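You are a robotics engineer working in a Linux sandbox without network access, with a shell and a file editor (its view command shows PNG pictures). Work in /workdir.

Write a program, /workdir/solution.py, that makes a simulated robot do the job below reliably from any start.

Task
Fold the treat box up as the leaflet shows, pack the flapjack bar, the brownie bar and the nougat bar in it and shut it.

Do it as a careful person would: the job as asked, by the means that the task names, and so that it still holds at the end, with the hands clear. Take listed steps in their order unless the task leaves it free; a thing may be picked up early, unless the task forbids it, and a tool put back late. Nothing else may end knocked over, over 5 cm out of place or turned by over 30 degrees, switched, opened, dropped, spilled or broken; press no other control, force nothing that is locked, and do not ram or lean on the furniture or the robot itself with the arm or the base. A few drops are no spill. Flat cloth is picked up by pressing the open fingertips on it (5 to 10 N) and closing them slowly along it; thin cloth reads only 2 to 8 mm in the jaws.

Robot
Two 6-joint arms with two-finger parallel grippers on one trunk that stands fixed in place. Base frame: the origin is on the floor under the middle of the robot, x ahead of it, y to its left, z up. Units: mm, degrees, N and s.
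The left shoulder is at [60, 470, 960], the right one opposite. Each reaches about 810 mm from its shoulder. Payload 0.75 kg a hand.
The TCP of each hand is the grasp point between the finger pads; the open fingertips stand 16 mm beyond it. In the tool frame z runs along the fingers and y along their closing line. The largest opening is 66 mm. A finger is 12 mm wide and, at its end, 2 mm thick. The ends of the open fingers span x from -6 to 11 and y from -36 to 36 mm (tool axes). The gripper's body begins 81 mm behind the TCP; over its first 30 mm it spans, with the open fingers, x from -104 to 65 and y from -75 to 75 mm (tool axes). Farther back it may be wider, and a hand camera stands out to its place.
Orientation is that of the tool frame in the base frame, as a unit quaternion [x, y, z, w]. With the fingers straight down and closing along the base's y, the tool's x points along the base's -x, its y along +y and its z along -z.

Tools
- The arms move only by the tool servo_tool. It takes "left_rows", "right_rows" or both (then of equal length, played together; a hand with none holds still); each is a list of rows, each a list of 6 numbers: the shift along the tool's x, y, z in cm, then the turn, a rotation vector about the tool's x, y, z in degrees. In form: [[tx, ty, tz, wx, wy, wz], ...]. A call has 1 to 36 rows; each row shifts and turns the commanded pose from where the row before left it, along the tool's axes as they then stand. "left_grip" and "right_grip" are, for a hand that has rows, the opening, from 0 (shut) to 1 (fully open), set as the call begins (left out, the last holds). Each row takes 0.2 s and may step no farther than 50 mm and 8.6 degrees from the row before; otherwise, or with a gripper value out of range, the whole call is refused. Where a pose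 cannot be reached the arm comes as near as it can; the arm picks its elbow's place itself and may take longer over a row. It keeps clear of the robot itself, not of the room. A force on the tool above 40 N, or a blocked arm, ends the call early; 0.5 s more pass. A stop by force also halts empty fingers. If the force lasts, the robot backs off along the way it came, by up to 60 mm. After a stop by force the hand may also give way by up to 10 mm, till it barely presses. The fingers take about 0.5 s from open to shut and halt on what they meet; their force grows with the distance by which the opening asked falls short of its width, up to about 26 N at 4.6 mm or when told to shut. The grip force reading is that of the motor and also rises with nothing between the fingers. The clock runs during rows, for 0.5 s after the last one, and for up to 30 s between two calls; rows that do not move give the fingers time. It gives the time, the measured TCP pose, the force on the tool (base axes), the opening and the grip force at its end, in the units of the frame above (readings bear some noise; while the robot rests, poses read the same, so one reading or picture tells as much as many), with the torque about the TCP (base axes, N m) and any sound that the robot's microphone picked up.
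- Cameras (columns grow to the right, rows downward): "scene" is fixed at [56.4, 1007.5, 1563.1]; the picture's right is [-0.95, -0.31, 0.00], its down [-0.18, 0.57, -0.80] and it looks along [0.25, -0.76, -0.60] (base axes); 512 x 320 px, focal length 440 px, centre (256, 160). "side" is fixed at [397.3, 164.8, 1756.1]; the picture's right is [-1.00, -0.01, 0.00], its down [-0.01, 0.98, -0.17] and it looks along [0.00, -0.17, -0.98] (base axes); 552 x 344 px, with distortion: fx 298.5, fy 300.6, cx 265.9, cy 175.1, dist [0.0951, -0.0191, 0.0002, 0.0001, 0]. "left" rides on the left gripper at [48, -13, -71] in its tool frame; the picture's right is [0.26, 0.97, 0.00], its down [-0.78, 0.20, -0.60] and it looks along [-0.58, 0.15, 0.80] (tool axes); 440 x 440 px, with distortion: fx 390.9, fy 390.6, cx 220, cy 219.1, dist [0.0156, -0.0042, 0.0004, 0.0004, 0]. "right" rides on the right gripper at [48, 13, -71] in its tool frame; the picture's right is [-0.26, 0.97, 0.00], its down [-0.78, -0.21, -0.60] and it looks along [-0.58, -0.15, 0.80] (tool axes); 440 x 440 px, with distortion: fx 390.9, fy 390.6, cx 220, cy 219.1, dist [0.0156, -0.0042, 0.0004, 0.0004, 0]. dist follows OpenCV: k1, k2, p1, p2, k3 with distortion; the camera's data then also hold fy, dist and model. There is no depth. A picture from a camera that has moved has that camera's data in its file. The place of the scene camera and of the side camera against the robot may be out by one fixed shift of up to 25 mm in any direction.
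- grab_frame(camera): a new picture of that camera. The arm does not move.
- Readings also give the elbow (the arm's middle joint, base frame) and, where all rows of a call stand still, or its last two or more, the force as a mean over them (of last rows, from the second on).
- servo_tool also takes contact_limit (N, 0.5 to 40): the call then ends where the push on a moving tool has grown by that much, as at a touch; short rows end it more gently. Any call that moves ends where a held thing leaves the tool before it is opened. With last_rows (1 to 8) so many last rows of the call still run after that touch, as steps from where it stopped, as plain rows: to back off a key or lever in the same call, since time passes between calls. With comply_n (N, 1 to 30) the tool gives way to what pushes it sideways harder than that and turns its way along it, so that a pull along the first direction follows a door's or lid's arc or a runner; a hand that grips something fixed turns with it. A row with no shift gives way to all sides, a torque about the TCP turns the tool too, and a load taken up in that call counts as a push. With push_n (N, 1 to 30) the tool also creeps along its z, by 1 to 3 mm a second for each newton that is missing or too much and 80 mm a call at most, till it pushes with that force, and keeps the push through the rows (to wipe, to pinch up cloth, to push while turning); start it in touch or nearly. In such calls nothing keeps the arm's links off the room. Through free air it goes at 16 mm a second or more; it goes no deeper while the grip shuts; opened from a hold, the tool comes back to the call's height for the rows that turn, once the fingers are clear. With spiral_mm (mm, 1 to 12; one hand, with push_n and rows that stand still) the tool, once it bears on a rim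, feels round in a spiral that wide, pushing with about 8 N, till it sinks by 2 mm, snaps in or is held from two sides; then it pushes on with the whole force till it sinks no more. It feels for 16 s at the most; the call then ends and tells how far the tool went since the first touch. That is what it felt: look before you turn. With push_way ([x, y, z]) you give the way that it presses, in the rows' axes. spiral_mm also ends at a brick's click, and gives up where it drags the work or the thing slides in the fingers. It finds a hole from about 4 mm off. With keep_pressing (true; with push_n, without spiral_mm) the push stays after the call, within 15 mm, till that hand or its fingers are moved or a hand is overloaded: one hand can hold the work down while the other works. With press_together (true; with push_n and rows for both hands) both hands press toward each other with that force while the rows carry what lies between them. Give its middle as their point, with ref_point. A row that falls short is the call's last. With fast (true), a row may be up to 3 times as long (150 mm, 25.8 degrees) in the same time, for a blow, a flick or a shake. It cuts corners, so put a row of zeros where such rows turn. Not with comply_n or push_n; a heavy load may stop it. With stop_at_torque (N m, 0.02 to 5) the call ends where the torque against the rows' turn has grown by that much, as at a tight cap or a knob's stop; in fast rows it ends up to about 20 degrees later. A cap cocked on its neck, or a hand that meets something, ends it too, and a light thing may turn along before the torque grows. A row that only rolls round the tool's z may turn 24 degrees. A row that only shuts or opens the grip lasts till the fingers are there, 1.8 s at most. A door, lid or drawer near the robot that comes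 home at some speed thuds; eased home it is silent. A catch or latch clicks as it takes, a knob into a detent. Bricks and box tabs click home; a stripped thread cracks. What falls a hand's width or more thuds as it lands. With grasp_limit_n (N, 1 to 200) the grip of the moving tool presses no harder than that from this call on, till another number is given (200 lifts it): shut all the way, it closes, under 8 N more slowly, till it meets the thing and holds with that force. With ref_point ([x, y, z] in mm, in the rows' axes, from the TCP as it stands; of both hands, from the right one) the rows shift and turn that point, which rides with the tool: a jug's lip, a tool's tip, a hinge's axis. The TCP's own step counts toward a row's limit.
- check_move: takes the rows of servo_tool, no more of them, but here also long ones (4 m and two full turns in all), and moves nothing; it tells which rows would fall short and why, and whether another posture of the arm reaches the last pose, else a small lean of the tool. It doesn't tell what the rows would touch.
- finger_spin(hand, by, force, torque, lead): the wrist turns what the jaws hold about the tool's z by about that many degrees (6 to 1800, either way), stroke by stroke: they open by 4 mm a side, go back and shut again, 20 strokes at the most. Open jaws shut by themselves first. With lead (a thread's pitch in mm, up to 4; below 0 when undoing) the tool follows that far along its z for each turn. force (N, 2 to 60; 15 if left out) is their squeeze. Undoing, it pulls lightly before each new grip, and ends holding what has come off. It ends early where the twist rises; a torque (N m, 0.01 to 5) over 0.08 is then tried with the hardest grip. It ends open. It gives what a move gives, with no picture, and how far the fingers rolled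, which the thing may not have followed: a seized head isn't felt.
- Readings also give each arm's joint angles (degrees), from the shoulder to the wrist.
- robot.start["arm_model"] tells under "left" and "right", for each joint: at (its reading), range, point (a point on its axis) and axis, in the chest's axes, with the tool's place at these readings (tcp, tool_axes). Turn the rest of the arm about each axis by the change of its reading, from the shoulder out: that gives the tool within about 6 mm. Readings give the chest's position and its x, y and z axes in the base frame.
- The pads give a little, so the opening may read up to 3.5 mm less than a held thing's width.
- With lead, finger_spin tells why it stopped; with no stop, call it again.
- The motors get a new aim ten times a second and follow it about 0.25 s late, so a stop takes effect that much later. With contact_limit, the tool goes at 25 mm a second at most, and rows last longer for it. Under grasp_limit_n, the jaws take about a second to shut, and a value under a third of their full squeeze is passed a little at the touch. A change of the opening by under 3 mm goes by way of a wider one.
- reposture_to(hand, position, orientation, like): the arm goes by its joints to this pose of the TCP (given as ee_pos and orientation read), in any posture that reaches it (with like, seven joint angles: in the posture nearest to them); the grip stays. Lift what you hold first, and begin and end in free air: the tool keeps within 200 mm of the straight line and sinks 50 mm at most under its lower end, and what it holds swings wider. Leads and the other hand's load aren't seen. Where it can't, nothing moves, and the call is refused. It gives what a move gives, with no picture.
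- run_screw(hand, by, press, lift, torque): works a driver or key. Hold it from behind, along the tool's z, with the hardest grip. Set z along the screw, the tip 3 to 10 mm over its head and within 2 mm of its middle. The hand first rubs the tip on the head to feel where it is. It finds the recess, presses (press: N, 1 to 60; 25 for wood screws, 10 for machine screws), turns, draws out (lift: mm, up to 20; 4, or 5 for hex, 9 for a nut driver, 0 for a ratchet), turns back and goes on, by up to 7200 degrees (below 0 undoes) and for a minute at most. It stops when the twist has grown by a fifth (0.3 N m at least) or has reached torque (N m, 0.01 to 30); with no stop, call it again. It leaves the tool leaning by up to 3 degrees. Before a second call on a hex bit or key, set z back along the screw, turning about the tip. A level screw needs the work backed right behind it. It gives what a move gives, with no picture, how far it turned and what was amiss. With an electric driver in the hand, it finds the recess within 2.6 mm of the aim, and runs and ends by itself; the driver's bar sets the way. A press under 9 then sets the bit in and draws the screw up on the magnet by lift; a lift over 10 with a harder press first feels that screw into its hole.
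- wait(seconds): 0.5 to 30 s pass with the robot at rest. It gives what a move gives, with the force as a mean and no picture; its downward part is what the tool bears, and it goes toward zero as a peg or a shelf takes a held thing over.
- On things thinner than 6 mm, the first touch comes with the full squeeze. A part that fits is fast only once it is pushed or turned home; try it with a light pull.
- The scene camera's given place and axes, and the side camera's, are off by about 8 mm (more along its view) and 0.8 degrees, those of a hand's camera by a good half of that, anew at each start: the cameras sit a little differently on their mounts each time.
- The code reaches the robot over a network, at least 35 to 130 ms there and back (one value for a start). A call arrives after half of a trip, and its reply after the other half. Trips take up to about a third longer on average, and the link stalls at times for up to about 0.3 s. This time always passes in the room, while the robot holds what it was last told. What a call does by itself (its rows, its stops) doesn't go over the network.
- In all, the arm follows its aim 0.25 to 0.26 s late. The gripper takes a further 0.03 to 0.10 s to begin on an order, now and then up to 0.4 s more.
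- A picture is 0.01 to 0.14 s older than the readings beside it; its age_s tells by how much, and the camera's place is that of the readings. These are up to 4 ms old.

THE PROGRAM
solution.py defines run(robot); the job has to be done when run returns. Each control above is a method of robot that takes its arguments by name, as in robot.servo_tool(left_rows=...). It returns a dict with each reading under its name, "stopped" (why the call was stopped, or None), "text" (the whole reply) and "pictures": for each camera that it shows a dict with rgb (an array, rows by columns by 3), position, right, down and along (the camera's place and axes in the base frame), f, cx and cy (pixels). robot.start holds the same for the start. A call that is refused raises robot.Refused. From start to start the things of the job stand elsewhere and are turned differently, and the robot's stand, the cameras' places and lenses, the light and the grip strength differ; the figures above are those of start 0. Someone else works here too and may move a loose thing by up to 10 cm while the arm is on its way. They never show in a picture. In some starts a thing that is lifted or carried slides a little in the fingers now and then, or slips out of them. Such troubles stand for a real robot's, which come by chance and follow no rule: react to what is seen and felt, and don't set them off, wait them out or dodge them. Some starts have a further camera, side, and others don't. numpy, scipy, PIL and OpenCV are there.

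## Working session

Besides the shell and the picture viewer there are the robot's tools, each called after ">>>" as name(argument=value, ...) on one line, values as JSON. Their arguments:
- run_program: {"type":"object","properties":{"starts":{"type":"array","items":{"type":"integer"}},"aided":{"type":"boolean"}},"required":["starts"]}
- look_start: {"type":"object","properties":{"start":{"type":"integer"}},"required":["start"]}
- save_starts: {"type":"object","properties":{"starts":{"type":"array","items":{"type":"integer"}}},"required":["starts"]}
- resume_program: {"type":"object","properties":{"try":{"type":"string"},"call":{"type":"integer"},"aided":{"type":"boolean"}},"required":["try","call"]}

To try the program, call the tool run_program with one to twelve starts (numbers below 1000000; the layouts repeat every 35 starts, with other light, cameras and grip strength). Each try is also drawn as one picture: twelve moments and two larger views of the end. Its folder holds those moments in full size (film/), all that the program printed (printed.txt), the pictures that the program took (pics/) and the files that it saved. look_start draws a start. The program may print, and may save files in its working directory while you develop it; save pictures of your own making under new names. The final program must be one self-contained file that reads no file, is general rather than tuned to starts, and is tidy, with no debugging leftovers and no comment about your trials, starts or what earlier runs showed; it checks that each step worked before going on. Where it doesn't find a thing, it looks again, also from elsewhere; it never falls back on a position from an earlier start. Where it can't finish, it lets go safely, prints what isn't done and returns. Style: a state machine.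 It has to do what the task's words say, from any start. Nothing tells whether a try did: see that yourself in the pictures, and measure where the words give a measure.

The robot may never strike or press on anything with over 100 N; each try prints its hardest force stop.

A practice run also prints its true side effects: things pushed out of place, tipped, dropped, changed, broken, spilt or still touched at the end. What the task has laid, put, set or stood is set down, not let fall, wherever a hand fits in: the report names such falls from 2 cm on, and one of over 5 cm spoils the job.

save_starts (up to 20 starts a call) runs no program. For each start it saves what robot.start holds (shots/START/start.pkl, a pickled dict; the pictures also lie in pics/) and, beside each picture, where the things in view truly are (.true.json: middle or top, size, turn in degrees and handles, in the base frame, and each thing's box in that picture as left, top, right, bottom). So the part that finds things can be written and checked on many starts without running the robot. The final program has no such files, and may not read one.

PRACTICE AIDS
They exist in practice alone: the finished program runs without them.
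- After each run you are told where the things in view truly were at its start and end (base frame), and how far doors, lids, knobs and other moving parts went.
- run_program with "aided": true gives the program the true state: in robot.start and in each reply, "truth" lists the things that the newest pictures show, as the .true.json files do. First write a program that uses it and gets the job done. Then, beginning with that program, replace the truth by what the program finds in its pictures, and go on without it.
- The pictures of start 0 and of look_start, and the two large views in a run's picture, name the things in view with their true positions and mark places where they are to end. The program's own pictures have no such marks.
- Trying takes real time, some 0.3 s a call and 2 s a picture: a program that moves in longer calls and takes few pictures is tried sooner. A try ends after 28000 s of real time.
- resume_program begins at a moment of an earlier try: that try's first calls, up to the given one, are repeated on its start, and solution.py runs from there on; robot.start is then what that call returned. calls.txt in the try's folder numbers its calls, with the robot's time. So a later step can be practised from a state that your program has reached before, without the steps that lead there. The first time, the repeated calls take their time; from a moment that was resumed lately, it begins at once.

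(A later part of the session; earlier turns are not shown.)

```bash
cd /workdir && cat src/motion.py src/rig.py src/fold.py
```

```text
from kin import *

# ---------------------------------------------------------------- arms

TABLE = 740.0
FULL_GAP = 66.0
TIP = np.array([3.5, 0.0, 16.4])                              # between the fingertips, tool frame
STIFFNESS = np.array([86.0, 305.0, 300.0, 80.0, 88.0, 20.0])  # N m per radian
FIRM = 28.0                                                   # N, as read: well short of the robot's stop
NO_FORCE = (0.0, 0.0, 0.0)


class Trouble(Exception):
    """A step cannot go on as planned."""


def gravity_load(tool, points, axes):
    """Torque (N m) that the arm's own weight puts on each joint."""
    masses = [(2, 0.8, points[2]), (3, 0.6, (points[2] + points[3]) / 2), (6, 0.9, (points[3] + tool[:3, 3]) / 2)]
    return sum(-0.00981 * kg * np.cross(axes, place - points)[:, 2] * (np.arange(6) < joints)
               for joints, kg, place in masses)


class Arm:
    """One soft arm: its readings, its commanded pose and what has been learnt of its errors."""

    def __init__(self, name, reply):
        self.name = name
        self.shoulder = SHOULDER[name]
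        self.errors = np.zeros(15)      # shoulder shift, joint offsets, camera shift, camera turn
        self.lag = np.array([0.2, 0.72, 0.48, 0.13, 0.1, 0.33])   # degrees that a joint trails its aim
        self.sag = np.array([0.0, 0.13, 0.15, 0.2, 0.2, 0.0])     # degrees per N m of the arm's weight
        self.doubt = np.diag(np.r_[np.zeros(6), 0.05, 0.1, 0.14, 0.05, 0.05, 0.05, 0, 0.03, 0.05, 0.15, 0.15, 0] ** 2)
        self.read(reply)
        self.restart()

    def read(self, reply):
        q = read_joints(reply, self.name)
        tool, points, axes = arm_chain(self.shoulder, q)
        miss = np.array(reply[self.name + '_ee_pos']) - tool[:3, 3]
        J = np.radians(np.cross(axes[:3], tool[:3, 3] - points[:3])).T
        q[:3] += 0.6 * np.linalg.solve(J.T @ J + np.eye(3), J.T @ miss)
        self.q = q
        self.gap = reply[self.name + '_finger_gap']
        self.squeeze = reply[self.name + '_grip_force']
        self.felt = np.array(reply[self.name + '_ft_force'])

    def restart(self, sunk=1.0):
        """Guess the commanded pose from the readings and the share of its sag by which the arm has sunk."""
        self.aim = self.q - sunk * self.sag * gravity_load(*arm_chain(self.shoulder, self.q))
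        self.commanded = arm_chain(self.shoulder, self.aim)[0]
        self.pivot = self.commanded[:3, 3].copy()
        self.doubt[:6], self.doubt[:, :6] = 0, 0
        self.doubt[:6, :6] = np.diag([3.0, 3.0, 4.0, 0.5, 0.5, 0.5]) ** 2
        self.goal, self.goal_q = self.pose, self.q.copy()
        self.way, self.force, self.trim = np.zeros(6), np.zeros(3), np.zeros(3)

    def chain(self, q, errors=None):
        """Where the arm truly is at these readings."""
        errors = self.errors if errors is None else errors
        return arm_chain(self.shoulder + errors[:3], q + errors[3:9])

    @property
    def pose(self):
        return self.chain(self.q)[0]

    @property
    def firm(self):
        """The present push, with its downward part set right by what is felt."""
        return np.r_[self.force[:2], np.clip(self.force[2] + 0.8 * (self.felt[2] - FIRM), -44, -18)]

    def joints_for(self, T, nearest=False):
        """The readings at which the tool truly is at T. Where there are none: None, or the nearest."""
        q = wrap(arm_joints(self.shoulder + self.errors[:3], T) - self.errors[3:9])
        within = np.clip(q, JOINT_LOW, JOINT_HIGH)
        return within if nearest or (within == q).all() else None

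    def rows_to(self, T, force):
        """Rows that bring the tool to T while its tips press with that force."""
        q = self.joints_for(frame(self.trim) @ T, nearest=True)
        self.way = np.clip(self.way + (q - self.goal_q) / 0.05, -1, 1)
        self.goal, self.goal_q, self.force = T, q, np.asarray(force, float)
        tool, points, axes = arm_chain(self.shoulder, q)
        torque = np.cross(axes, apply(tool, TIP) - points) @ self.force / 1000
        self.aim = q + np.degrees(torque / STIFFNESS) + self.lag * self.way - self.sag * gravity_load(tool, points, axes)
        begin = self.commanded
        target = arm_chain(self.shoulder, np.clip(self.aim, JOINT_LOW + 0.3, JOINT_HIGH - 0.3))[0]
        far, turn = gap_between(begin, target)
        parts, rows = int(max(far / 49, turn / 8.5)) + 1, []
        for i in range(parts):
            there = blend(begin, target, (i + 1) / parts)
            step = inverse(self.commanded) @ there
            self.commanded = there
            rows.append([float(v) for v in np.r_[step[:3, 3] / 10, vec_of(step[:3, :3])]])
        return rows

    def learn(self):
        """After a move through free air: refine the commanded pose, the joints' lag and their sag.

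        Tells whether the arm was where it was expected.
        """
        tool, points, axes = arm_chain(self.shoulder, self.q)
        J = np.r_[np.radians(np.cross(axes, tool[:3, 3] - points)).T, axes.T]
        carried = np.eye(6)
        carried[:3, 3:] = np.radians(np.cross(np.eye(3), tool[:3, 3] - self.pivot)).T
        H = np.c_[carried, -J * self.way, J * gravity_load(tool, points, axes)]
        miss = J @ (self.q - self.goal_q)
        noise = np.diag([1.0, 1.0, 1.0, 0.4, 0.4, 0.4]) ** 2
        expected = miss @ np.linalg.solve(H @ self.doubt @ H.T + noise, miss) < 60
        if not expected:
            self.pivot, H[:, :6] = tool[:3, 3], np.eye(6)
            self.doubt[:6, :6] += 400 * noise
        gain = np.linalg.solve(H @ self.doubt @ H.T + noise, H @ self.doubt).T
        change = gain @ miss
        self.doubt -= gain @ H @ self.doubt
        self.doubt[:6, :6] += np.diag([0.1, 0.1, 0.1, 0.01, 0.01, 0.01]) ** 2
        self.commanded = frame(self.pivot + change[:3], rot_vec(change[3:6])) @ frame(-self.pivot) @ self.commanded
        self.lag += change[6:12]
        self.sag += change[12:]
        return expected


# ---------------------------------------------------------------- the hand's shape

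def hand_axes(along, closing):
    """The tool's axes with the fingers pointing along one direction and closing along another."""
    z = unit(along)
    y = unit(np.asarray(closing, float) - z * np.dot(closing, z))
    return np.array([np.cross(y, z), y, z]).T


def leaning(heading, lean, roll):
    """The tool's axes with the fingers pointing down and toward a heading; with no roll the camera is on top."""
    return rot_z(heading) @ rot_y(-lean) @ rot_x(180) @ rot_z(roll)


def finger_corners(side, gap, back=0.0):
    """Corners (tool frame) of a finger's section so far behind its tip."""
    return np.array([[x, side * (gap / 2 + y), TIP[2] - back]
                     for x in (-1.3 - 0.38 * back, 8.4 + 0.3 * back) for y in (0.096 * back, 2.5 + 0.42 * back)])


def finger_room(T, gap, points):
    """How far the nearest of some points is from the fingers."""
    x, y, z = apply(inverse(T), points).T
    back, out = TIP[2] - z, np.abs(y) - gap / 2
    return np.max([-back, back - 97, -1.3 - 0.38 * back - x, x - 8.4 - 0.3 * back,
                   0.096 * back - out, out - 2.5 - 0.42 * back], axis=0).min(initial=100)


def tip_pose(place, R, side=0, gap=0.0):
    """The tool pose with the lowest corner of a fingertip (side 0: of both) at the height of a place, right over it."""
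    corners = np.concatenate([finger_corners(s, gap) for s in ((side,) if side else (1, -1))]) @ R.T
    middle = R @ (TIP + [0, side * gap / 2, 0])
    return frame(np.asarray(place, float) - [middle[0], middle[1], corners[:, 2].min()], R)


HAND_BALLS = np.array([[0, 57, -99, 18], [0, -57, -99, 18], [0, 25, -103, 24], [0, -25, -103, 24],
                       [-80, 0, -105, 27], [-45, 0, -115, 24], [50, 13, -82, 17], [50, -13, -82, 17],
                       [0, 0, -140, 36], [0, 0, -175, 34]], float)


def arm_balls(arm, q):
    """Balls (centre and radius) that hold the hand, but for its fingertips, and the forearm."""
    tool, points, _ = arm.chain(q)
    forearm = points[3] + np.linspace(0, 1, 7)[:, None] * (points[2] - points[3])
    return np.c_[np.r_[apply(tool, HAND_BALLS[:, :3]), forearm], np.r_[HAND_BALLS[:, 3], np.full(7, 34.0)]]
from boxmodel import *

# ---------------------------------------------------------------- moving

CRUISE = TABLE + 95.0       # height of the fingertips on the way from place to place
NOTHING = np.zeros((0, 4))


def lifted(T, by):
    return frame([0, 0, by]) @ T


def as_balls(points, radius=2.0):
    return np.c_[points, np.full(len(points), radius)]


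def swept(arm, poses):
    """The room that an arm takes up in a run of poses."""
    return np.concatenate([arm_balls(arm, arm.joints_for(T)) for T in poses]) + [0, 0, 0, 8]


class Rig:
    """Both arms, and what they have to keep clear of."""

    def __init__(self, robot, box, bars):
        self.robot, self.box, self.bars = robot, box, bars
        self.left, self.right = self.arms = [Arm(name, robot.start) for name in ('left', 'right')]
        self.leaflet = np.zeros((0, 3))     # points on the leaflet's face
        self.clutter = np.zeros((0, 3))     # points over things that are no part of the job
        self.sounds, self.slipped = '', False

    def things(self, but=None):
        """Points on all that lies on the table beside the box."""
        return np.concatenate([self.leaflet, self.clutter] + [bar.points for bar in self.bars if bar.place is not None and bar is not but])

    def other(self, arm):
        return self.right if arm is self.left else self.left

    def take(self, reply):
        for arm in self.arms:
            arm.read(reply)
        self.slipped = 'held thing' in (reply['stopped'] or '')
        self.sounds += ''.join(line for line in reply['text'].splitlines() if line.startswith('heard'))

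    def wait(self, seconds):
        before = [arm.pose for arm in self.arms]
        self.take(self.robot.wait(seconds=float(seconds)))
        for arm, pose in zip(self.arms, before):
            if gap_between(pose, arm.pose)[0] > 5:
                arm.restart(0.4)

    def play(self, runs, **options):
        """Take each arm through its run of poses and forces, a row each. Tells whether there was no stop."""
        for arm, run in runs.items():
            if any(gap_between(arm.chain(arm.joints_for(T, nearest=True))[0], T)[0] > 15 for T, _ in run):
                raise Trouble('the %s arm cannot reach %s' % (arm.name, np.round(run[-1][0][:3, 3])))
        rows = {arm: [row for T, force in run for row in arm.rows_to(T, force)] for arm, run in runs.items()}
        count = max(map(len, rows.values()))
        for i in range(0, count, 36):
            reply = self.robot.servo_tool(**options, **{
                arm.name + '_rows': (rows[arm] + [[0.0] * 6] * count)[i:min(i + 36, count)] for arm in runs})
            self.take(reply)
            if reply['stopped']:
                for arm in self.arms:
                    arm.restart()
                return False
        return True

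    def move(self, arm, *targets, step=25.0, turn=7.0, force=NO_FORCE, still=0, gap=None, **options):
        """Go in straight lines through the targets, the push of the fingertips changing to the force given."""
        poses, last = [], arm.goal
        for T in targets:
            far, angle = gap_between(last, T)
            parts = int(max(far / step, angle / turn) - 1e-6) + 1
            poses += [blend(last, T, (i + 1) / parts) for i in range(parts)]
            last = T
        change = np.asarray(force, float) - arm.force
        ramp = int(np.linalg.norm(change) / 8) + 1
        poses += [last] * (max(ramp - len(poses), 0) + still)
        if gap is not None:
            options[arm.name + '_grip'] = float(np.clip(gap / FULL_GAP, 0, 1))
        return self.play({arm: [(T, arm.force + change * min(1, (i + 1) / ramp)) for i, T in enumerate(poses)]}, **options)

    def work(self, arm, *targets, **options):
        """A move that goes on where card slides in the jaws. Such a stop also ends the other hand's push."""
        other = self.other(arm)
        pose, force = other.goal, other.force
        for _ in range(3):
            if self.move(arm, *targets, **options):
                return True
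            if not self.slipped or (force.any() and not self.move(other, pose, force=force)):
                break
            targets = targets[-1:]
        return False

    def settle(self, arm, within=0.8):
        """In free air: work off what the tool lacks of its goal."""
        for _ in range(3):
            lack = apply(arm.goal, TIP) - apply(arm.pose, TIP)
            if not within < np.linalg.norm(lack) < 10:
                return
            arm.trim = arm.trim + 0.8 * lack
            self.move(arm)

    def room(self, arm, q, obstacles):
        """How far the hand and forearm keep from the table, the stand and some obstacles (balls)."""
        balls = arm_balls(arm, q)
        gaps = np.c_[balls[:, 2] - TABLE - CARD, np.hypot(np.maximum(balls[:, 0] - 200, 0), np.maximum(balls[:, 2] - 835, 0)),
                     cdist(balls[:, :3], obstacles[:, :3]) - obstacles[:, 3]]
        return (gaps.min(1) - balls[:, 3]).min()

    def strain(self, arm, poses, obstacles=NOTHING):
        """How near a run of poses comes to the arm's limits and to obstacles: 0 is easy, inf is impossible."""
        worst, last, obstacles = 0.0, None, np.r_[as_balls(self.things(), 8), obstacles]
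        for T in poses:
            q = arm.joints_for(T)
            if q is None or (last is not None and np.abs(q - last).max() > 100):
                return np.inf
            margins = [(67 - q[1]) / 8, (q[2] - 22) / 15, (q[4] - 10) / 20, (122 - q[4]) / 10,
                       (150 - abs(q[3])) / 40, (170 - abs(q[5])) / 25]
            if min(margins) >= 0:
                margins.append(self.room(arm, q, obstacles) / 15)
            if min(margins) < 0:
                return np.inf
            worst, last = max(worst, (np.maximum(1 - np.array(margins), 0) ** 2).sum()), q
        return worst

    def easiest(self, arm, ways, obstacles=NOTHING):
        """Of some ways (cost, poses), the poses of the one that suits the arm best."""
        best, least = None, np.inf
        for cost, poses in sorted(ways, key=lambda way: way[0]):
            if cost >= least:
                break
            cost += self.strain(arm, [lifted(poses[0], max(CRUISE - poses[0][2, 3] + 15, 0)), *poses], obstacles)
            if cost < least:
                best, least = poses, cost
        if best is None:
            raise Trouble('the %s arm finds no posture for its move' % arm.name)
        return best

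    def aloft(self, poses):
        """The poses, lifted so that the hand is over whatever stands near it."""
        card, raised = self.box.raised_points(), []
        for T in poses:
            hand = apply(T, [TIP, [0, 0, -60], [0, 0, -130]])
            near = cdist(card[:, :2], hand[:, :2]).min(1) < 95
            raised.append(lifted(T, max(card[near, 2].max(initial=CRUISE - 35) + 35 - hand[0, 2], 0)))
        return raised

    def travel(self, arm, T, gap=None):
        """Go up, across by the joints and down to T."""
        arm.trim = np.zeros(3)
        ends = self.aloft([arm.goal, T])
        begin, end = [arm.joints_for(X, nearest=True) for X in ends]
        parts = int(np.max(np.abs(end - begin) / [4, 5, 5, 7, 7, 7])) + 1
        way = self.aloft([arm.chain(q)[0] for q in np.linspace(begin, end, parts + 1)])
        way = [arm.chain(arm.joints_for(X, nearest=True))[0] for X in way]
        if gap_between(arm.goal, way[0])[0] > 20:
            self.move(arm, way[0])
            self.expect(arm)
        if not self.move(arm, *way, T, step=45, turn=8, gap=gap):
            raise Trouble('the %s arm met something on its way' % arm.name)
        if not self.expect(arm):
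            self.move(arm, T)

    def expect(self, arm):
        good = arm.learn()
        good or self.note('UNEXPECTED %s %s' % (arm.q - arm.goal_q, arm.q), arm)
        return good

    def park(self, *arms):
        for arm in arms:
            rest = arm.chain(np.array([-12 * np.sign(arm.shoulder[1]), 5, 85, 0, 75, 0]))[0]
            if gap_between(arm.goal, rest)[0] > 30:
                self.travel(arm, rest, FULL_GAP)

    def withdraw(self):
        """Let go of whatever is held or pressed, and get both hands clear."""
        for arm in self.arms:
            try:
                if apply(arm.pose, TIP)[2] < CRUISE + 100:
                    self.move(arm, gap=arm.gap + 10, grasp_limit_n=200, still=2)
                    self.move(arm, arm.chain(arm.joints_for(arm.goal @ frame([0, 0, -40]), nearest=True))[0], step=10)
                self.park(arm)
            except (Trouble, self.robot.Refused) as trouble:
                print('While getting clear: %s.' % trouble)
from eyes import *

# ---------------------------------------------------------------- folding a crease with one hand

LEVEL = -2.5                # the lean with one fingertip on the card and the other on the table
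MOST_LEAN = 50.0
FLAT = 6.0
SLIDING = 40.0              # a panel this steep to the closing line slides along the finger
SET_TIME = 5.0


def springs_back_to(angle):
    return 0.62 * (angle - 8.7)


def overfold_for(angle):
    return angle / 0.62 + 8.7


class Crease:
    """A hand astride a crease that lies on the table.

    One fingertip (the anchor) presses on the card beside the crease. The other takes the panel
    along as the hand leans over the anchor and closes.
    """

    def __init__(self, arm, hinge, length, along, side, tilts, most_lean=MOST_LEAN):
        self.arm, self.length, self.side, self.tilts, self.along, self.most_lean = arm, length, side, tilts, along, most_lean
        self.hinge = hinge @ frame([0, along, 0])

    def pose(self, anchor, lean, gap, height=0.0):
        tilt = np.interp(lean, [10, self.most_lean], self.tilts)
        R = rot_y(lean) @ rot_x(tilt) @ hand_axes([0, 0, -1], [self.side, 0, 0])
        return self.hinge @ tip_pose([anchor, 0, CARD / 2 + height], R, self.side, gap)

    def anchor_now(self):
        return apply(inverse(self.hinge) @ self.arm.pose, TIP + [0, self.side * self.arm.gap / 2, 0])

    def lean_now(self):
        across = self.side * (inverse(self.hinge) @ self.arm.pose)[:3, 1]
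        return np.degrees(np.arctan2(-across[2], across[0]))

    def seen_from_anchor(self, anchor, lean, angle):
        """For points on the panel's outer face: how far across the jaws and how far up the fingers they lie."""
        face = np.c_[-np.linspace(0, self.length, 50), np.zeros(50), np.full(50, -CARD / 2)] @ rot_y(angle).T
        local = (face - [anchor, 0, CARD / 2 + 2.5 * np.sin(np.radians(max(lean, 0)))]) @ rot_y(lean)
        return -local[:, 0], local[:, 2]

    def gap_for(self, anchor, lean, angle):
        across, depth = self.seen_from_anchor(anchor, lean, angle)
        return (across - 0.096 * depth)[depth >= min(0, depth.max())].max()

    def lean_for(self, anchor, angle, depth):
        """The lean at which the panel's edge lies so far up the fingers."""
        across, height = [v[-1] for v in self.seen_from_anchor(anchor, 0, angle)]
        return np.degrees(np.arccos(np.clip(depth / np.hypot(across, height), -1, 1)) - np.arctan2(across, height))


def choose_crease(rig, hinge, length, spots, anchor, leans, obstacles=NOTHING):
    """The arm, the spot along the hinge and the tilt of the hand that suit best."""
    tilts = (0, 10, -10, 20, -20, 30, -30)
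    options = sorted(product(tilts, tilts, spots, rig.arms, (1, -1)), key=lambda o: o[0] ** 2 + (o[1] - o[0]) ** 2)
    best, least = None, np.inf
    for first, last, along, arm, side in options:
        cost = (first ** 2 + (last - first) ** 2) / 600
        if cost >= least:
            break
        crease = Crease(arm, hinge, length, along, side, (first, last), leans[-1])
        poses = [crease.pose(anchor, lean, 60 - 0.8 * lean) for lean in leans]
        cost += rig.strain(arm, [lifted(poses[0], CRUISE - TABLE)] + poses, obstacles)
        if cost < least:
            cost += abs(arm.joints_for(poses[0])[5]) / 2000 + abs(along) / 2000
        if cost < least:
            best, least = crease, cost
    if best is None:
        raise Trouble('no hand can get astride the crease')
    return best


def plan_stroke(crease, angle, top):
    """Where the anchor goes, and the stages (panel's angle, lean, gap) of a stroke."""
    anchor = min(FULL_GAP - 4.5 - crease.length * np.cos(np.radians(min(angle, 90))), 38)
    least = LEVEL if angle < FLAT else 0.0
    depth = min(crease.seen_from_anchor(anchor, least, angle)[1][-1], max(crease.length - 0.7 * anchor - 5, 10))
    lean = least if angle < SLIDING else np.clip(crease.lean_for(anchor, angle, depth + 3), 0, angle - SLIDING)
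    while lean > 1 and crease.gap_for(anchor, lean, angle) > FULL_GAP - 5:
        lean -= 1
    stages = [(angle, lean, crease.gap_for(anchor, lean, angle))]
    if angle < SLIDING:
        depth = crease.seen_from_anchor(anchor, lean, angle)[1][-1]
        while lean < (32 if least < 0 else crease.most_lean - 3) and angle < min(top - 17, 100):
            angle += 4.0
            lean = max(lean, crease.lean_for(anchor, angle, depth))
            stages.append((angle, lean, crease.gap_for(anchor, lean, angle)))
    else:
        for angle in np.linspace(angle, top, int((top - angle) / 11) + 2)[1:]:
            most = min(lean + 16, crease.most_lean, max(angle - SLIDING - 15, lean))
            lean = np.clip(crease.lean_for(anchor, angle, depth), lean, most)
            stages.append((angle, lean, crease.gap_for(anchor, lean, angle)))
    return anchor, stages


def fold_stroke(rig, crease, angle, top):
    """Fold a panel on from the angle it has, and hold it there so that the crease sets.

    A low panel's edge is wedged against the finger, so a light squeeze takes it along as far as the hand
    leans. A steep one slides along the finger and follows the closing jaws up to the top.
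    """
    arm = crease.arm
    anchor, stages = plan_stroke(crease, angle, top)
    _, lean, snug = stages[0]
    wide = min(snug + 9, FULL_GAP)
    begin = crease.pose(anchor - 1, lean, wide)
    rig.travel(arm, begin @ frame([0, 0, -12 - crease.length * np.sin(np.radians(min(angle, 90)))]), wide)
    rig.settle(arm)
    going = rig.move(arm, begin, step=10) and rig.move(arm, crease.pose(anchor, lean, wide), force=crease.hinge[:3, :3] @ (3, 0, -24))
    rig.note(('stage', crease, angle, lean, wide), arm)
    going = going and rig.move(arm, force=arm.firm) and rig.move(arm, force=arm.firm)
    passed = stages[:1]
    rig.note(('stage', crease, angle, lean, wide), arm)
    if angle < SLIDING:
        shut = stages[-1][2] - 10
        going = going and rig.move(arm, crease.pose(anchor, lean, snug - 1), force=arm.force, gap=shut, grasp_limit_n=9, still=4)
        rig.note('shut %.1f lean %.1f' % (snug, crease.lean_now()), arm)
        easing = [(angle, lean + by, snug) for by in (0, 0, 0.3, 0.7, 1.4)]
        going = going and rig.move(arm, *[crease.pose(anchor, lean, gap - 2) for _, lean, gap in easing + stages[1:]],
                                   force=arm.firm, turn=4, gap=shut, grasp_limit_n=np.interp(angle, (FLAT, 20), (13, 9)))
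        passed = stages[::-5][::-1]
    else:
        for reached, lean, gap in stages[1:]:
            if going:
                going = rig.work(arm, crease.pose(anchor, lean, gap), force=arm.firm, gap=gap, turn=4, grasp_limit_n=200)
                passed.append((reached, lean, gap))
                rig.note(('stage', crease, reached, lean, gap), arm)
    rig.note('top %.0f %.0f %.1f' % passed[-1], arm)
    if going:
        rig.wait(SET_TIME)
        rig.note('held', arm)
        rig.move(arm, force=(0, 0, -8))
    for reached, lean, gap in passed[-2::-1 - (angle >= SLIDING)] or passed:
        gap = min(gap + 8, FULL_GAP)
        rig.move(arm, crease.pose(anchor, lean, gap), force=(0, 0, -5), gap=gap, turn=7, grasp_limit_n=200)
        if reached < springs_back_to(passed[-1][0]):
            break
    rig.move(arm, arm.goal, arm.goal @ frame([0, 0, -50]))
    rig.note('released', arm)
```

```bash
cd /workdir && cat src/boxmodel.py src/ears.py src/bars.py; cat sum.py o.sh ed.py
```

```text
from motion import *

# ---------------------------------------------------------------- the box
# Box frame: origin in the middle of the base's card, x toward the right side, y toward the lid.

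CARD = 3.0


def mirrored(outline):
    return [(-x, y) for x, y in outline[::-1]]


def both_halves(half):
    return half + mirrored(half)


def box_panels():
    """For each panel of the flat blank: its parent, its hinge (x toward the parent) and its outline."""
    panels = {'base': (None, (0, 0), 0, both_halves([(96.5, -86.6), (96.5, 86.6)])),
              'front wall': ('base', (0, -86.6), 90, both_halves([(98, -134.6), (98, -86.6)])),
              'wall top': ('front wall', (0, -134.6), 90, both_halves([(93.7, -141.4), (93.7, -134.6)])),
              'inner wall': ('wall top', (0, -141.4), 90, both_halves(
                  [(35.3, -187.5), (37, -190.5), (69, -190.5), (70.7, -187.5), (90.7, -187.5), (93.3, -141.4)])),
              'back wall': ('base', (0, 86.6), -90, both_halves([(96.5, 86.6), (96.5, 134.7)])),
              'lid': ('back wall', (0, 134.7), -90, both_halves([(91.9, 134.7), (91.9, 297.7)])),
              'lid flap': ('lid', (0, 297.7), -90, both_halves([(88, 297.7), (77, 337.5)]))}
    for hand, s in (('right', 1), ('left', -1)):
        for name, parent, (x, y), heading, outline in (
                ('side', 'base', (96.5, 0), 90 + 90 * s, [(96.5, -84), (144.7, -84), (144.7, 84), (96.5, 84)]),
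                ('front ear', hand + ' side', (121.2, -83.2), 90,
                 [(99.7, -143.2), (132.7, -143.2), (142.7, -123.2), (142.7, -83.2), (99.7, -83.2)]),
                ('back ear', hand + ' side', (121.2, 83.2), -90,
                 [(99.7, 83.2), (142.7, 83.2), (142.7, 118.3), (132.7, 138.3), (99.7, 138.3)]),
                ('lid wing', 'lid', (91.9, 230), 90 + 90 * s,
                 [(91.9, 141), (98.5, 142.5), (110, 149.5), (122, 166), (132, 186), (132, 275), (91.9, 291)])):
            panels[hand + ' ' + name] = (parent, (s * x, y), heading, outline if s > 0 else mirrored(outline))
    return {name: Panel(parent, frame([*hinge, 0], rot_z(heading)), np.c_[np.array(outline, float), np.zeros(len(outline))])
            for name, (parent, hinge, heading, outline) in panels.items()}


Panel = namedtuple('Panel', 'parent hinge outline')
PANELS = box_panels()
CREASES = list(PANELS)[1:]
FRONT = ('front wall', 'wall top', 'inner wall')


def panel_frames(pose, angles):
    """For each panel, the frame that takes its flat outline to where it is."""
    frames = {'base': pose}
    for name in CREASES:
        parent, hinge, _ = PANELS[name]
        frames[name] = frames[parent] @ hinge @ frame(R=rot_y(angles[name])) @ inverse(hinge)
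    return frames


def carried_by(name):
    return [name] + [panel for child in CREASES if PANELS[child].parent == name for panel in carried_by(child)]


def panel_length(name):
    return -apply(inverse(PANELS[name].hinge), PANELS[name].outline)[:, 0].min()


def spread_points(outline, step=15.0):
    """Points along an outline and along smaller copies of it."""
    rings = [outline.mean(0) + share * (outline - outline.mean(0)) for share in (1, 0.66, 0.33)]
    return np.concatenate([np.linspace(a, b, int(np.linalg.norm(b - a) / step) + 1, endpoint=False)
                           for ring in rings for a, b in zip(ring, np.roll(ring, -1, 0))])


PANEL_POINTS = {name: spread_points(panel.outline) for name, panel in PANELS.items()}


class Box:
    """Where the box is thought to lie and how far each crease is folded."""

    def __init__(self):
        self.place = np.zeros(3)        # x, y and turn
        self.angles = dict.fromkeys(CREASES, 0.0)

    def but(self, place, angles=()):
        other = Box()
        other.place, other.angles = np.array(place, float), {**self.angles, **dict(angles)}
        return other

    @property
    def pose(self):
        return frame([self.place[0], self.place[1], TABLE + CARD / 2], rot_z(self.place[2]))

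    def hinge(self, name):
        return panel_frames(self.pose, self.angles)[PANELS[name].parent] @ PANELS[name].hinge

    def height_of(self, name, y):
        """How far a point on the blank's middle line is off the table."""
        return apply(panel_frames(np.eye(4), self.angles)[name], [0, y, 0])[2]

    def raised_points(self):
        """Points on the panels that are off the table."""
        frames = panel_frames(self.pose, self.angles)
        points = np.concatenate([apply(frames[name], PANEL_POINTS[name]) for name in PANELS])
        return points[points[:, 2] > TABLE + 12]
from fold import *

# ---------------------------------------------------------------- one hand holds the box down, the other folds

HOLD = (0.0, 0.0, -25.0)


def choose_hold(rig, box, arm, spots, obstacles, swings=(0, 25, -25, 50, -50), shift=np.eye(4), clear=10.0):
    """The best pose, with its cost, in which the open fingertips can press on the card at one of the spots."""
    toward, card = box.place[2] - 90 * np.sign(arm.shoulder[1]), box.raised_points()
    options = [(i / 20 + (swing / 90) ** 2 + (lean / 90) ** 2 + roll / 3600, spot, swing, lean, roll)
               for (i, spot), swing, lean, roll in product(enumerate(spots), swings, (10, 20, 28, 35, 42), (0, 180))]
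    best, least = None, np.inf
    for cost, spot, swing, lean, roll in sorted(options):
        if cost >= least:
            break
        T = tip_pose(apply(box.pose, [*spot, CARD / 2]), leaning(toward + swing, lean, roll), 0, FULL_GAP)
        cost += rig.strain(arm, [lifted(T, 90), T, shift @ T], obstacles) + max(clear - finger_room(T, FULL_GAP, card), 0) ** 2 / 25
        if cost < least:
            best, least = T, cost
    return best, least


def choose_pair(rig, box, worker, ways, spots, obstacles, **choices):
    """Of some ways (cost, poses) for the working hand, the best one together with a hold for the other hand."""
    ranked = sorted(((cost + rig.strain(worker, poses[::3] + poses[-1:], obstacles), poses) for cost, poses in ways),
                    key=lambda way: way[0])
    best, least = None, np.inf
    for cost, poses in ranked[:8]:
        if cost >= least:
            break
        taken = np.r_[as_balls(box.raised_points()), swept(worker, poses[::3] + poses[-1:])]
        hold, more = choose_hold(rig, box, rig.other(worker), spots, taken, **choices)
        if cost + more < least:
            best, least = (poses, hold), cost + more
    if best is None:
        raise Trouble('the two hands find no room at the box')
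    return best


def hold_down(rig, arm, T, force=HOLD):
    rig.travel(arm, lifted(T, 55), FULL_GAP)
    rig.move(arm, T, step=14)
    rig.move(arm, force=force)


def let_go(rig, arm):
    rig.move(arm, arm.goal, arm.goal, lifted(arm.goal, 70))


def drag_box(rig, box, place):
    """Press on both ends of the box and slide it over the table."""
    lack = place - box.place
    begin, end = box.pose, on_table(place + np.r_[6 * unit(lack[:2]), np.clip(lack[2] / 4, -1.5, 1.5)], CARD / 2)
    holds = {}
    for arm, ys in ((rig.left, (205, 170, 110)), (rig.right, (-110, -50, -165, -10))):
        spots = [(x, y) for y in ys for x in (0, -40) if y > -80 or sum(box.angles[name] for name in FRONT) < 6]
        holds[arm], _ = choose_hold(rig, box, arm, spots, as_balls(box.raised_points()), shift=end @ inverse(begin))
        if holds[arm] is None:
            raise Trouble('the %s hand cannot slide the box' % arm.name)
    for arm in rig.arms:
        hold_down(rig, arm, holds[arm], (0, 0, -15))
    far, turn = gap_between(begin, end)
    shifts = [blend(begin, end, s) @ inverse(begin) for s in np.linspace(0, 1, int(max(far / 10, turn / 2)) + 2)]
    rig.play({arm: [(shift @ T, np.r_[4 * unit((shifts[-1] @ T - T)[:2, 3]), -15]) for shift in shifts] for arm, T in holds.items()})
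    for arm in rig.arms:
        let_go(rig, arm)
    box.place = np.array(place, float)
    rig.note('dragged')


def ear_pose(hinge, angle, R, clear=0.0):
    """The shut fingers against the outer face of a standing ear, and whether it is their tips that touch it."""
    face = hinge @ frame(R=rot_y(angle))
    spot = apply(face, [-34, 0, -CARD / 2]) - [0, 0, 6]
    T = tip_pose(spot, R)
    corners = np.concatenate([finger_corners(side, 0, back) for back in (0, 30) for side in (1, -1)])
    ahead = (apply(T, corners) - spot) @ face[:3, 2]
    return frame(-face[:3, 2] * (clear + ahead.max())) @ T, ahead.argmax() < len(corners) / 2


def fold_ear(rig, box, name, top):
    """Sweep an ear inward, beyond where it is to stay. The holding hand keeps the side from tipping in."""
    worker = rig.right if 'front' in name else rig.left
    hinge, angle = box.hinge(name), box.angles[name]
    x, y = np.sign(PANELS[name].hinge[:2, 3])
    ways = []
    for swing, lean, roll in product((-35, -10, 15, 40), (15, 28, 40), (0, 45, -45, 90, -90, 135, -135, 180)):
        R = leaning(box.place[2] - y * (90 - x * swing), lean, roll)
        poses, low = zip(*[ear_pose(hinge, a, R) for a in np.linspace(angle, top, 13)])
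        ways.append(((lean / 80) ** 2 + abs(roll) / 2000 + 0.15 * low[-4:].count(False), [ear_pose(hinge, angle, R, 9)[0], *poses]))
    poses, hold = choose_pair(rig, box, worker, ways, [(44.5 * x, -y * far) for far in (30, 50, 10, 68)],
                              as_balls(box.raised_points()), swings=(0,), clear=-20)
    hold_down(rig, rig.other(worker), hold)
    rig.travel(worker, lifted(poses[0], 42), 0)
    if rig.move(worker, *poses, step=8):
        rig.wait(SET_TIME)
        rig.note('ear held', worker)
        rig.move(worker, *poses[:max(int(12 * (springs_back_to(top) - 20 - angle) / (top - angle)), 0) or None:-1])
    rig.move(worker, lifted(worker.goal, 60))
    let_go(rig, rig.other(worker))
    rig.note('ear released', worker)
from lid import *

# ---------------------------------------------------------------- the bars

GENTLE = 4.0                # N of grip that leave no dent
HOVER = frame([45, 0, -90])  # from a grip to where the hand's camera sees the bar between the fingers
SQUARE = [(0, 0), (8, 0), (-8, 0)]      # slants of a grip: its tilt, and its share of the skew that the open jaws allow
SLANTED = list(product((0, 8, -8, 15, -15), (0, 0.5, -0.5, 1, -1)))


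class Bar:
    """A bar in its wrapper, with x along it. Its slot is its place in the box, its floor what it lies on."""

    def __init__(self, name, colour, size, slot):
        self.name, self.colour, self.slot, self.place, self.floor = name, colour, slot, None, 0.0
        self.length, self.width, self.height = size
        self.corners = np.array(list(product((-0.5, 0.5), (-0.5, 0.5), (0, 1)))) * size
        self.top = grid_points(np.linspace(-0.5, 0.5, 7), (-0.5, 0, 0.5)) * size + [0, 0, self.height]
        face = grid_points(np.linspace(-0.48, 0.48, 8), np.linspace(-0.46, 0.46, 4)) * size
        around = grid_points(np.linspace(-0.5, 0.5, 10), np.linspace(-0.5, 0.5, 6)) * np.add(size, 22)
        around = around[(abs(around[:, 0]) > self.length / 2) | (abs(around[:, 1]) > self.width / 2)]
        self.shape = np.r_[face, face + [0, 0, self.height]], np.r_[around, around + [0, 0, self.height]]

    @property
    def points(self):
        return apply(on_table(self.place, self.floor), self.top)

    def fills(self, gap):
        return -13 < gap - self.width < 5

    def find_in(self, pictures, near=(480, -20, 0), spans=(260, 440, 90)):
        """Look for the wrapper's colour. Tells whether it was found."""
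        place, match = search(pictures, self.colour, self.shape, near, spans, (20, 20, 22.5))
        self.report = match
        if match > 0.45:
            self.place = place
        return match > 0.45

    def fit_to(self, picture):
        """Find the exact place by the wrapper's outline in a near picture. Tells whether it fits."""
        if not self.find_in([picture], self.place, (120, 120, 90)):
            return False
        shown = cv2.medianBlur(np.uint8(picture.colours[self.colour]), 3)
        covered = cv2.morphologyEx(np.uint8(picture.black > shown), cv2.MORPH_OPEN, np.ones((9, 9)))
        covered = cv2.dilate(covered, np.ones((11, 11)), borderValue=1)
        rim = np.concatenate(cv2.findContours(shown, cv2.RETR_EXTERNAL, cv2.CHAIN_APPROX_NONE)[0])[:, 0]

        def misses(change):
            return inset(picture.project(apply(on_table(self.place + change[:3], self.floor), self.corners)), rim) - change[3]

        scale = picture.scale_at(self.points.mean(0))
        rim = rim[misses(np.zeros(4)) > -9 * scale]
        rim = rim[(inset(rim, rim) < 2) & (covered[rim[:, 1], rim[:, 0]] == 0)]
        for noise in (6, 2, 1):
            change, _, left = refine(misses, 4, (10, 10, 10, 0.1), noise * scale)
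            self.place = self.place + change[:3]
        self.report = (self.report, np.sum(np.abs(left) < 1.5 * scale) / scale / (self.length + self.width), change[3])
        return np.sum(np.abs(left) < 1.5 * scale) > 0.6 * scale * (self.length + self.width)

    def grip(self, place, floor, flip, lean, tilt, skew):
        """The tool pose that holds the bar at a place, leaning along it and tilted across it."""
        R = rot_z(place[2] + skew) @ rot_x(tilt) @ leaning(flip, lean, 0)
        spot = apply(on_table(place, floor), [0, 0, 6 - abs(tilt) / 8]) + 6 * R[:, 2] * [1, 1, 0]
        return tip_pose(spot, R, 0, self.width)


def the_bars():
    return [Bar('flapjack bar', 'orange', (115, 42, 20), -57), Bar('nougat bar', 'blue', (105, 36, 19), 60),
            Bar('brownie bar', 'purple', (90, 48, 21), 3)]


def grips_at(rig, bar, place, floor=0.0, slants=SQUARE):
    """The grips (cost, lean, pose) that the right hand can take of a bar at a place."""
    arm, card, grips = rig.right, rig.box.raised_points(), []
    for flip, lean, (tilt, skew) in product((0, 180), (0, 15, -15, 28, -28, 40, -40, 50, -50), slants):
        T = bar.grip(place, floor, flip, lean, tilt, skew * (FULL_GAP + 4 - bar.width))
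        cost = rig.strain(arm, [T, lifted(T, 50), T @ HOVER], as_balls(card)) + (lean / 70) ** 2 + (tilt / 13) ** 2 + 3 * abs(skew)
        if cost < np.inf:
            cramped = max(2 - finger_room(T, bar.width + 8, np.r_[card, rig.things(bar)]), 0)
            grips.append((cost + (cramped / 4) ** 2, lean, T))
    return grips


def carrying_way(rig, bar, A, B, turn, pull):
    """Poses that take a bar from one grip to another, low and level, on a way that bends toward the shoulder."""
    a, b = A[:3, 3], B[:3, 3]
    bend = pull * unit((rig.right.shoulder - (a + b) / 2) * [1, 1, 0])
    shares = np.linspace(0, 1, int(max(np.linalg.norm(b - a) / 22 + pull / 15, abs(turn) / 6)) + 3)
    way = [frame(a + s * (b - a) + 4 * s * (1 - s) * bend, rot_z(s * turn) @ blend(A, frame(R=rot_z(-turn)) @ B, s)[:3, :3])
           for s in shares]
    others, held = np.r_[rig.box.raised_points(), rig.things(bar)], apply(inverse(A), bar.points)
    tops = [others[cdist(others[:, :2], apply(T, held)[:, :2]).min(1) < 22, 2].max(initial=TABLE + 12) for T in way]
    return [lifted(T, top - TABLE + 11) for T, top in zip(way, maximum_filter1d(tops, 3))] if max(tops) < TABLE + 75 else None


def plan_carry(rig, bar, ends, slants):
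    """The easiest run of poses from a grip of the bar where it lies to one of some grips, or None."""
    arm, best, least = rig.right, None, np.inf
    pairs = [(first + last + gap_between(arm.goal, A)[1] / 600, A, B)
             for first, lean, A in grips_at(rig, bar, bar.place, bar.floor, slants) for last, same, B in ends if lean == same]
    for cost, A, B in sorted(pairs, key=lambda pair: pair[0])[:12]:
        turn = wrap(np.degrees(np.arctan2(B[1, 1], B[0, 1]) - np.arctan2(A[1, 1], A[0, 1])))
        for by, pull in product((turn, turn - 360 * np.sign(turn)), (0, 70, 140)):
            effort = cost + abs(by) / 500 + pull / 500
            way = effort < least and carrying_way(rig, bar, A, B, by, pull)
            effort += rig.strain(arm, way, as_balls(rig.box.raised_points())) / 2 if way else np.inf
            if effort < least:
                best, least = [A, *way, B], effort
    return best


def carry_bar(rig, eyes, bar, ends, slants):
    """Pick a bar up and lay it down in one of some grips. Tells whether it was then seen there."""
    arm = rig.right
    for offset, gap in ((HOVER, FULL_GAP), (frame([0, 0, -38]), FULL_GAP), (None, bar.width + 14)):
        grip, *way, end = plan_carry(rig, bar, ends, slants) or (None, None)
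        if grip is None:
            raise Trouble('the right hand finds no way to carry the ' + bar.name)
        if offset is HOVER or gap_between(arm.goal, grip)[1] > 25:
            rig.travel(arm, grip @ HOVER, FULL_GAP)
        rig.move(arm, grip @ (frame([0, 0, -30]) if offset is None else offset), gap=gap)
        if offset is not None and not bar.fit_to(eyes.from_hand(arm)):
            rig.note(('bar', bar, 'unseen'))
            return False
        rig.note(('bar', bar, 'aim'))
    rig.settle(arm)
    held = rig.move(arm, grip, step=8) and rig.move(arm, gap=0, grasp_limit_n=GENTLE, still=7)
    rig.note(('bar', bar, 'gripped'), arm)
    for poses, step in ((way[:1], 10), (way[1:], 30)):
        held = held and bar.fills(arm.gap) and rig.move(arm, *poses, step=step)
        arm.trim = np.zeros(3)
        rig.note(('bar', bar, 'carried'), arm)
    if bar.fills(arm.gap):
        if held:
            rig.settle(arm)
        rig.move(arm, lifted(end, 1.5) if held else lifted(arm.goal, grip[2, 3] - arm.goal[2, 3]), step=8)
    laid = arm.goal @ inverse(grip) @ on_table(bar.place)
    bar.place = np.r_[laid[:2, 3], np.degrees(np.arctan2(laid[1, 0], laid[0, 0]))]
    bar.floor = CARD * (inset(apply(rig.box.pose, PANELS['base'].outline), bar.place) > 0)
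    rig.note(('bar', bar, 'down'), arm)
    rig.move(arm, gap=bar.width + 7, grasp_limit_n=200, still=2)
    rig.move(arm, arm.goal @ frame([0, 0, -20]), arm.goal @ frame([0, 0, -65]), step=10)
    rig.move(arm, arm.goal @ frame([0, 0, 65]) @ HOVER, gap=FULL_GAP)
    return bar.fit_to(eyes.from_hand(arm)) and held
import sys,glob,re,itertools,os,time
for d in sorted(glob.glob('runs/%s*'%sys.argv[1])):
    L=open(d+'/out.txt').read().split('\n'); st=[l.split() for l in L if l.startswith('##')]
    o=' '.join('%s@%s*%d'%(k.replace('fold_','')[:6],g[0][1],len(g)) for k,g in ((k,list(g)) for k,g in itertools.groupby(st[:-1],lambda s:s[2])))
    print(d[5:],time.strftime('%H:%M',time.gmtime(min(map(os.path.getmtime,glob.glob(d+'/job*.pkl'))))),o,*st[-1][1:],'stops',sum('force on' in l or 'blocked' in l for l in L),'looks<.78:',sum('LOOK' in l and float(l.split()[-1])<.78 for l in L))
    for k,g in itertools.groupby([l for l in L if re.search('TROUBLE|GIVEUP|Error',l)],lambda l:l.split(' [')[0].split(' ',1)[1]):
        g=list(g); print('    ',g[0].split()[0],k[:100],'x%d'%len(g))
#!/bin/bash
# compact view of a run's log: o.sh RUN PATTERN [LINES] [keep e/F]
if [ -z "$4" ]; then X='s/ e \[[^]]*\]//; s/ F \[[^]]*\]//;'; fi
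sed -E "s/  */ /g; $X s/; the commanded pose.*//; s/ \(the readings are.*//; s/the force on the tool passed its limit at/force/" runs/$1*/out.txt | grep -E "${2:-.}" | cut -c1-170 | head -${3:-50}
def sub(f,a,b,n=1):
    f='/workdir/src/'+f+'.py' if '.' not in f else f
    s=open(f).read(); assert a in s,(f,a); open(f,'w').write(s.replace(a,b) if n==0 else s.replace(a,b,n))
def cut(f,a,b,new):
    "replace from a up to (not including) b; b None: to the end"
    f='/workdir/src/'+f+'.py' if '.' not in f else f
    s=open(f).read(); i=s.index(a); j=len(s) if b is None else s.index(b,i+1); open(f,'w').write(s[:i]+new+s[j:])
```

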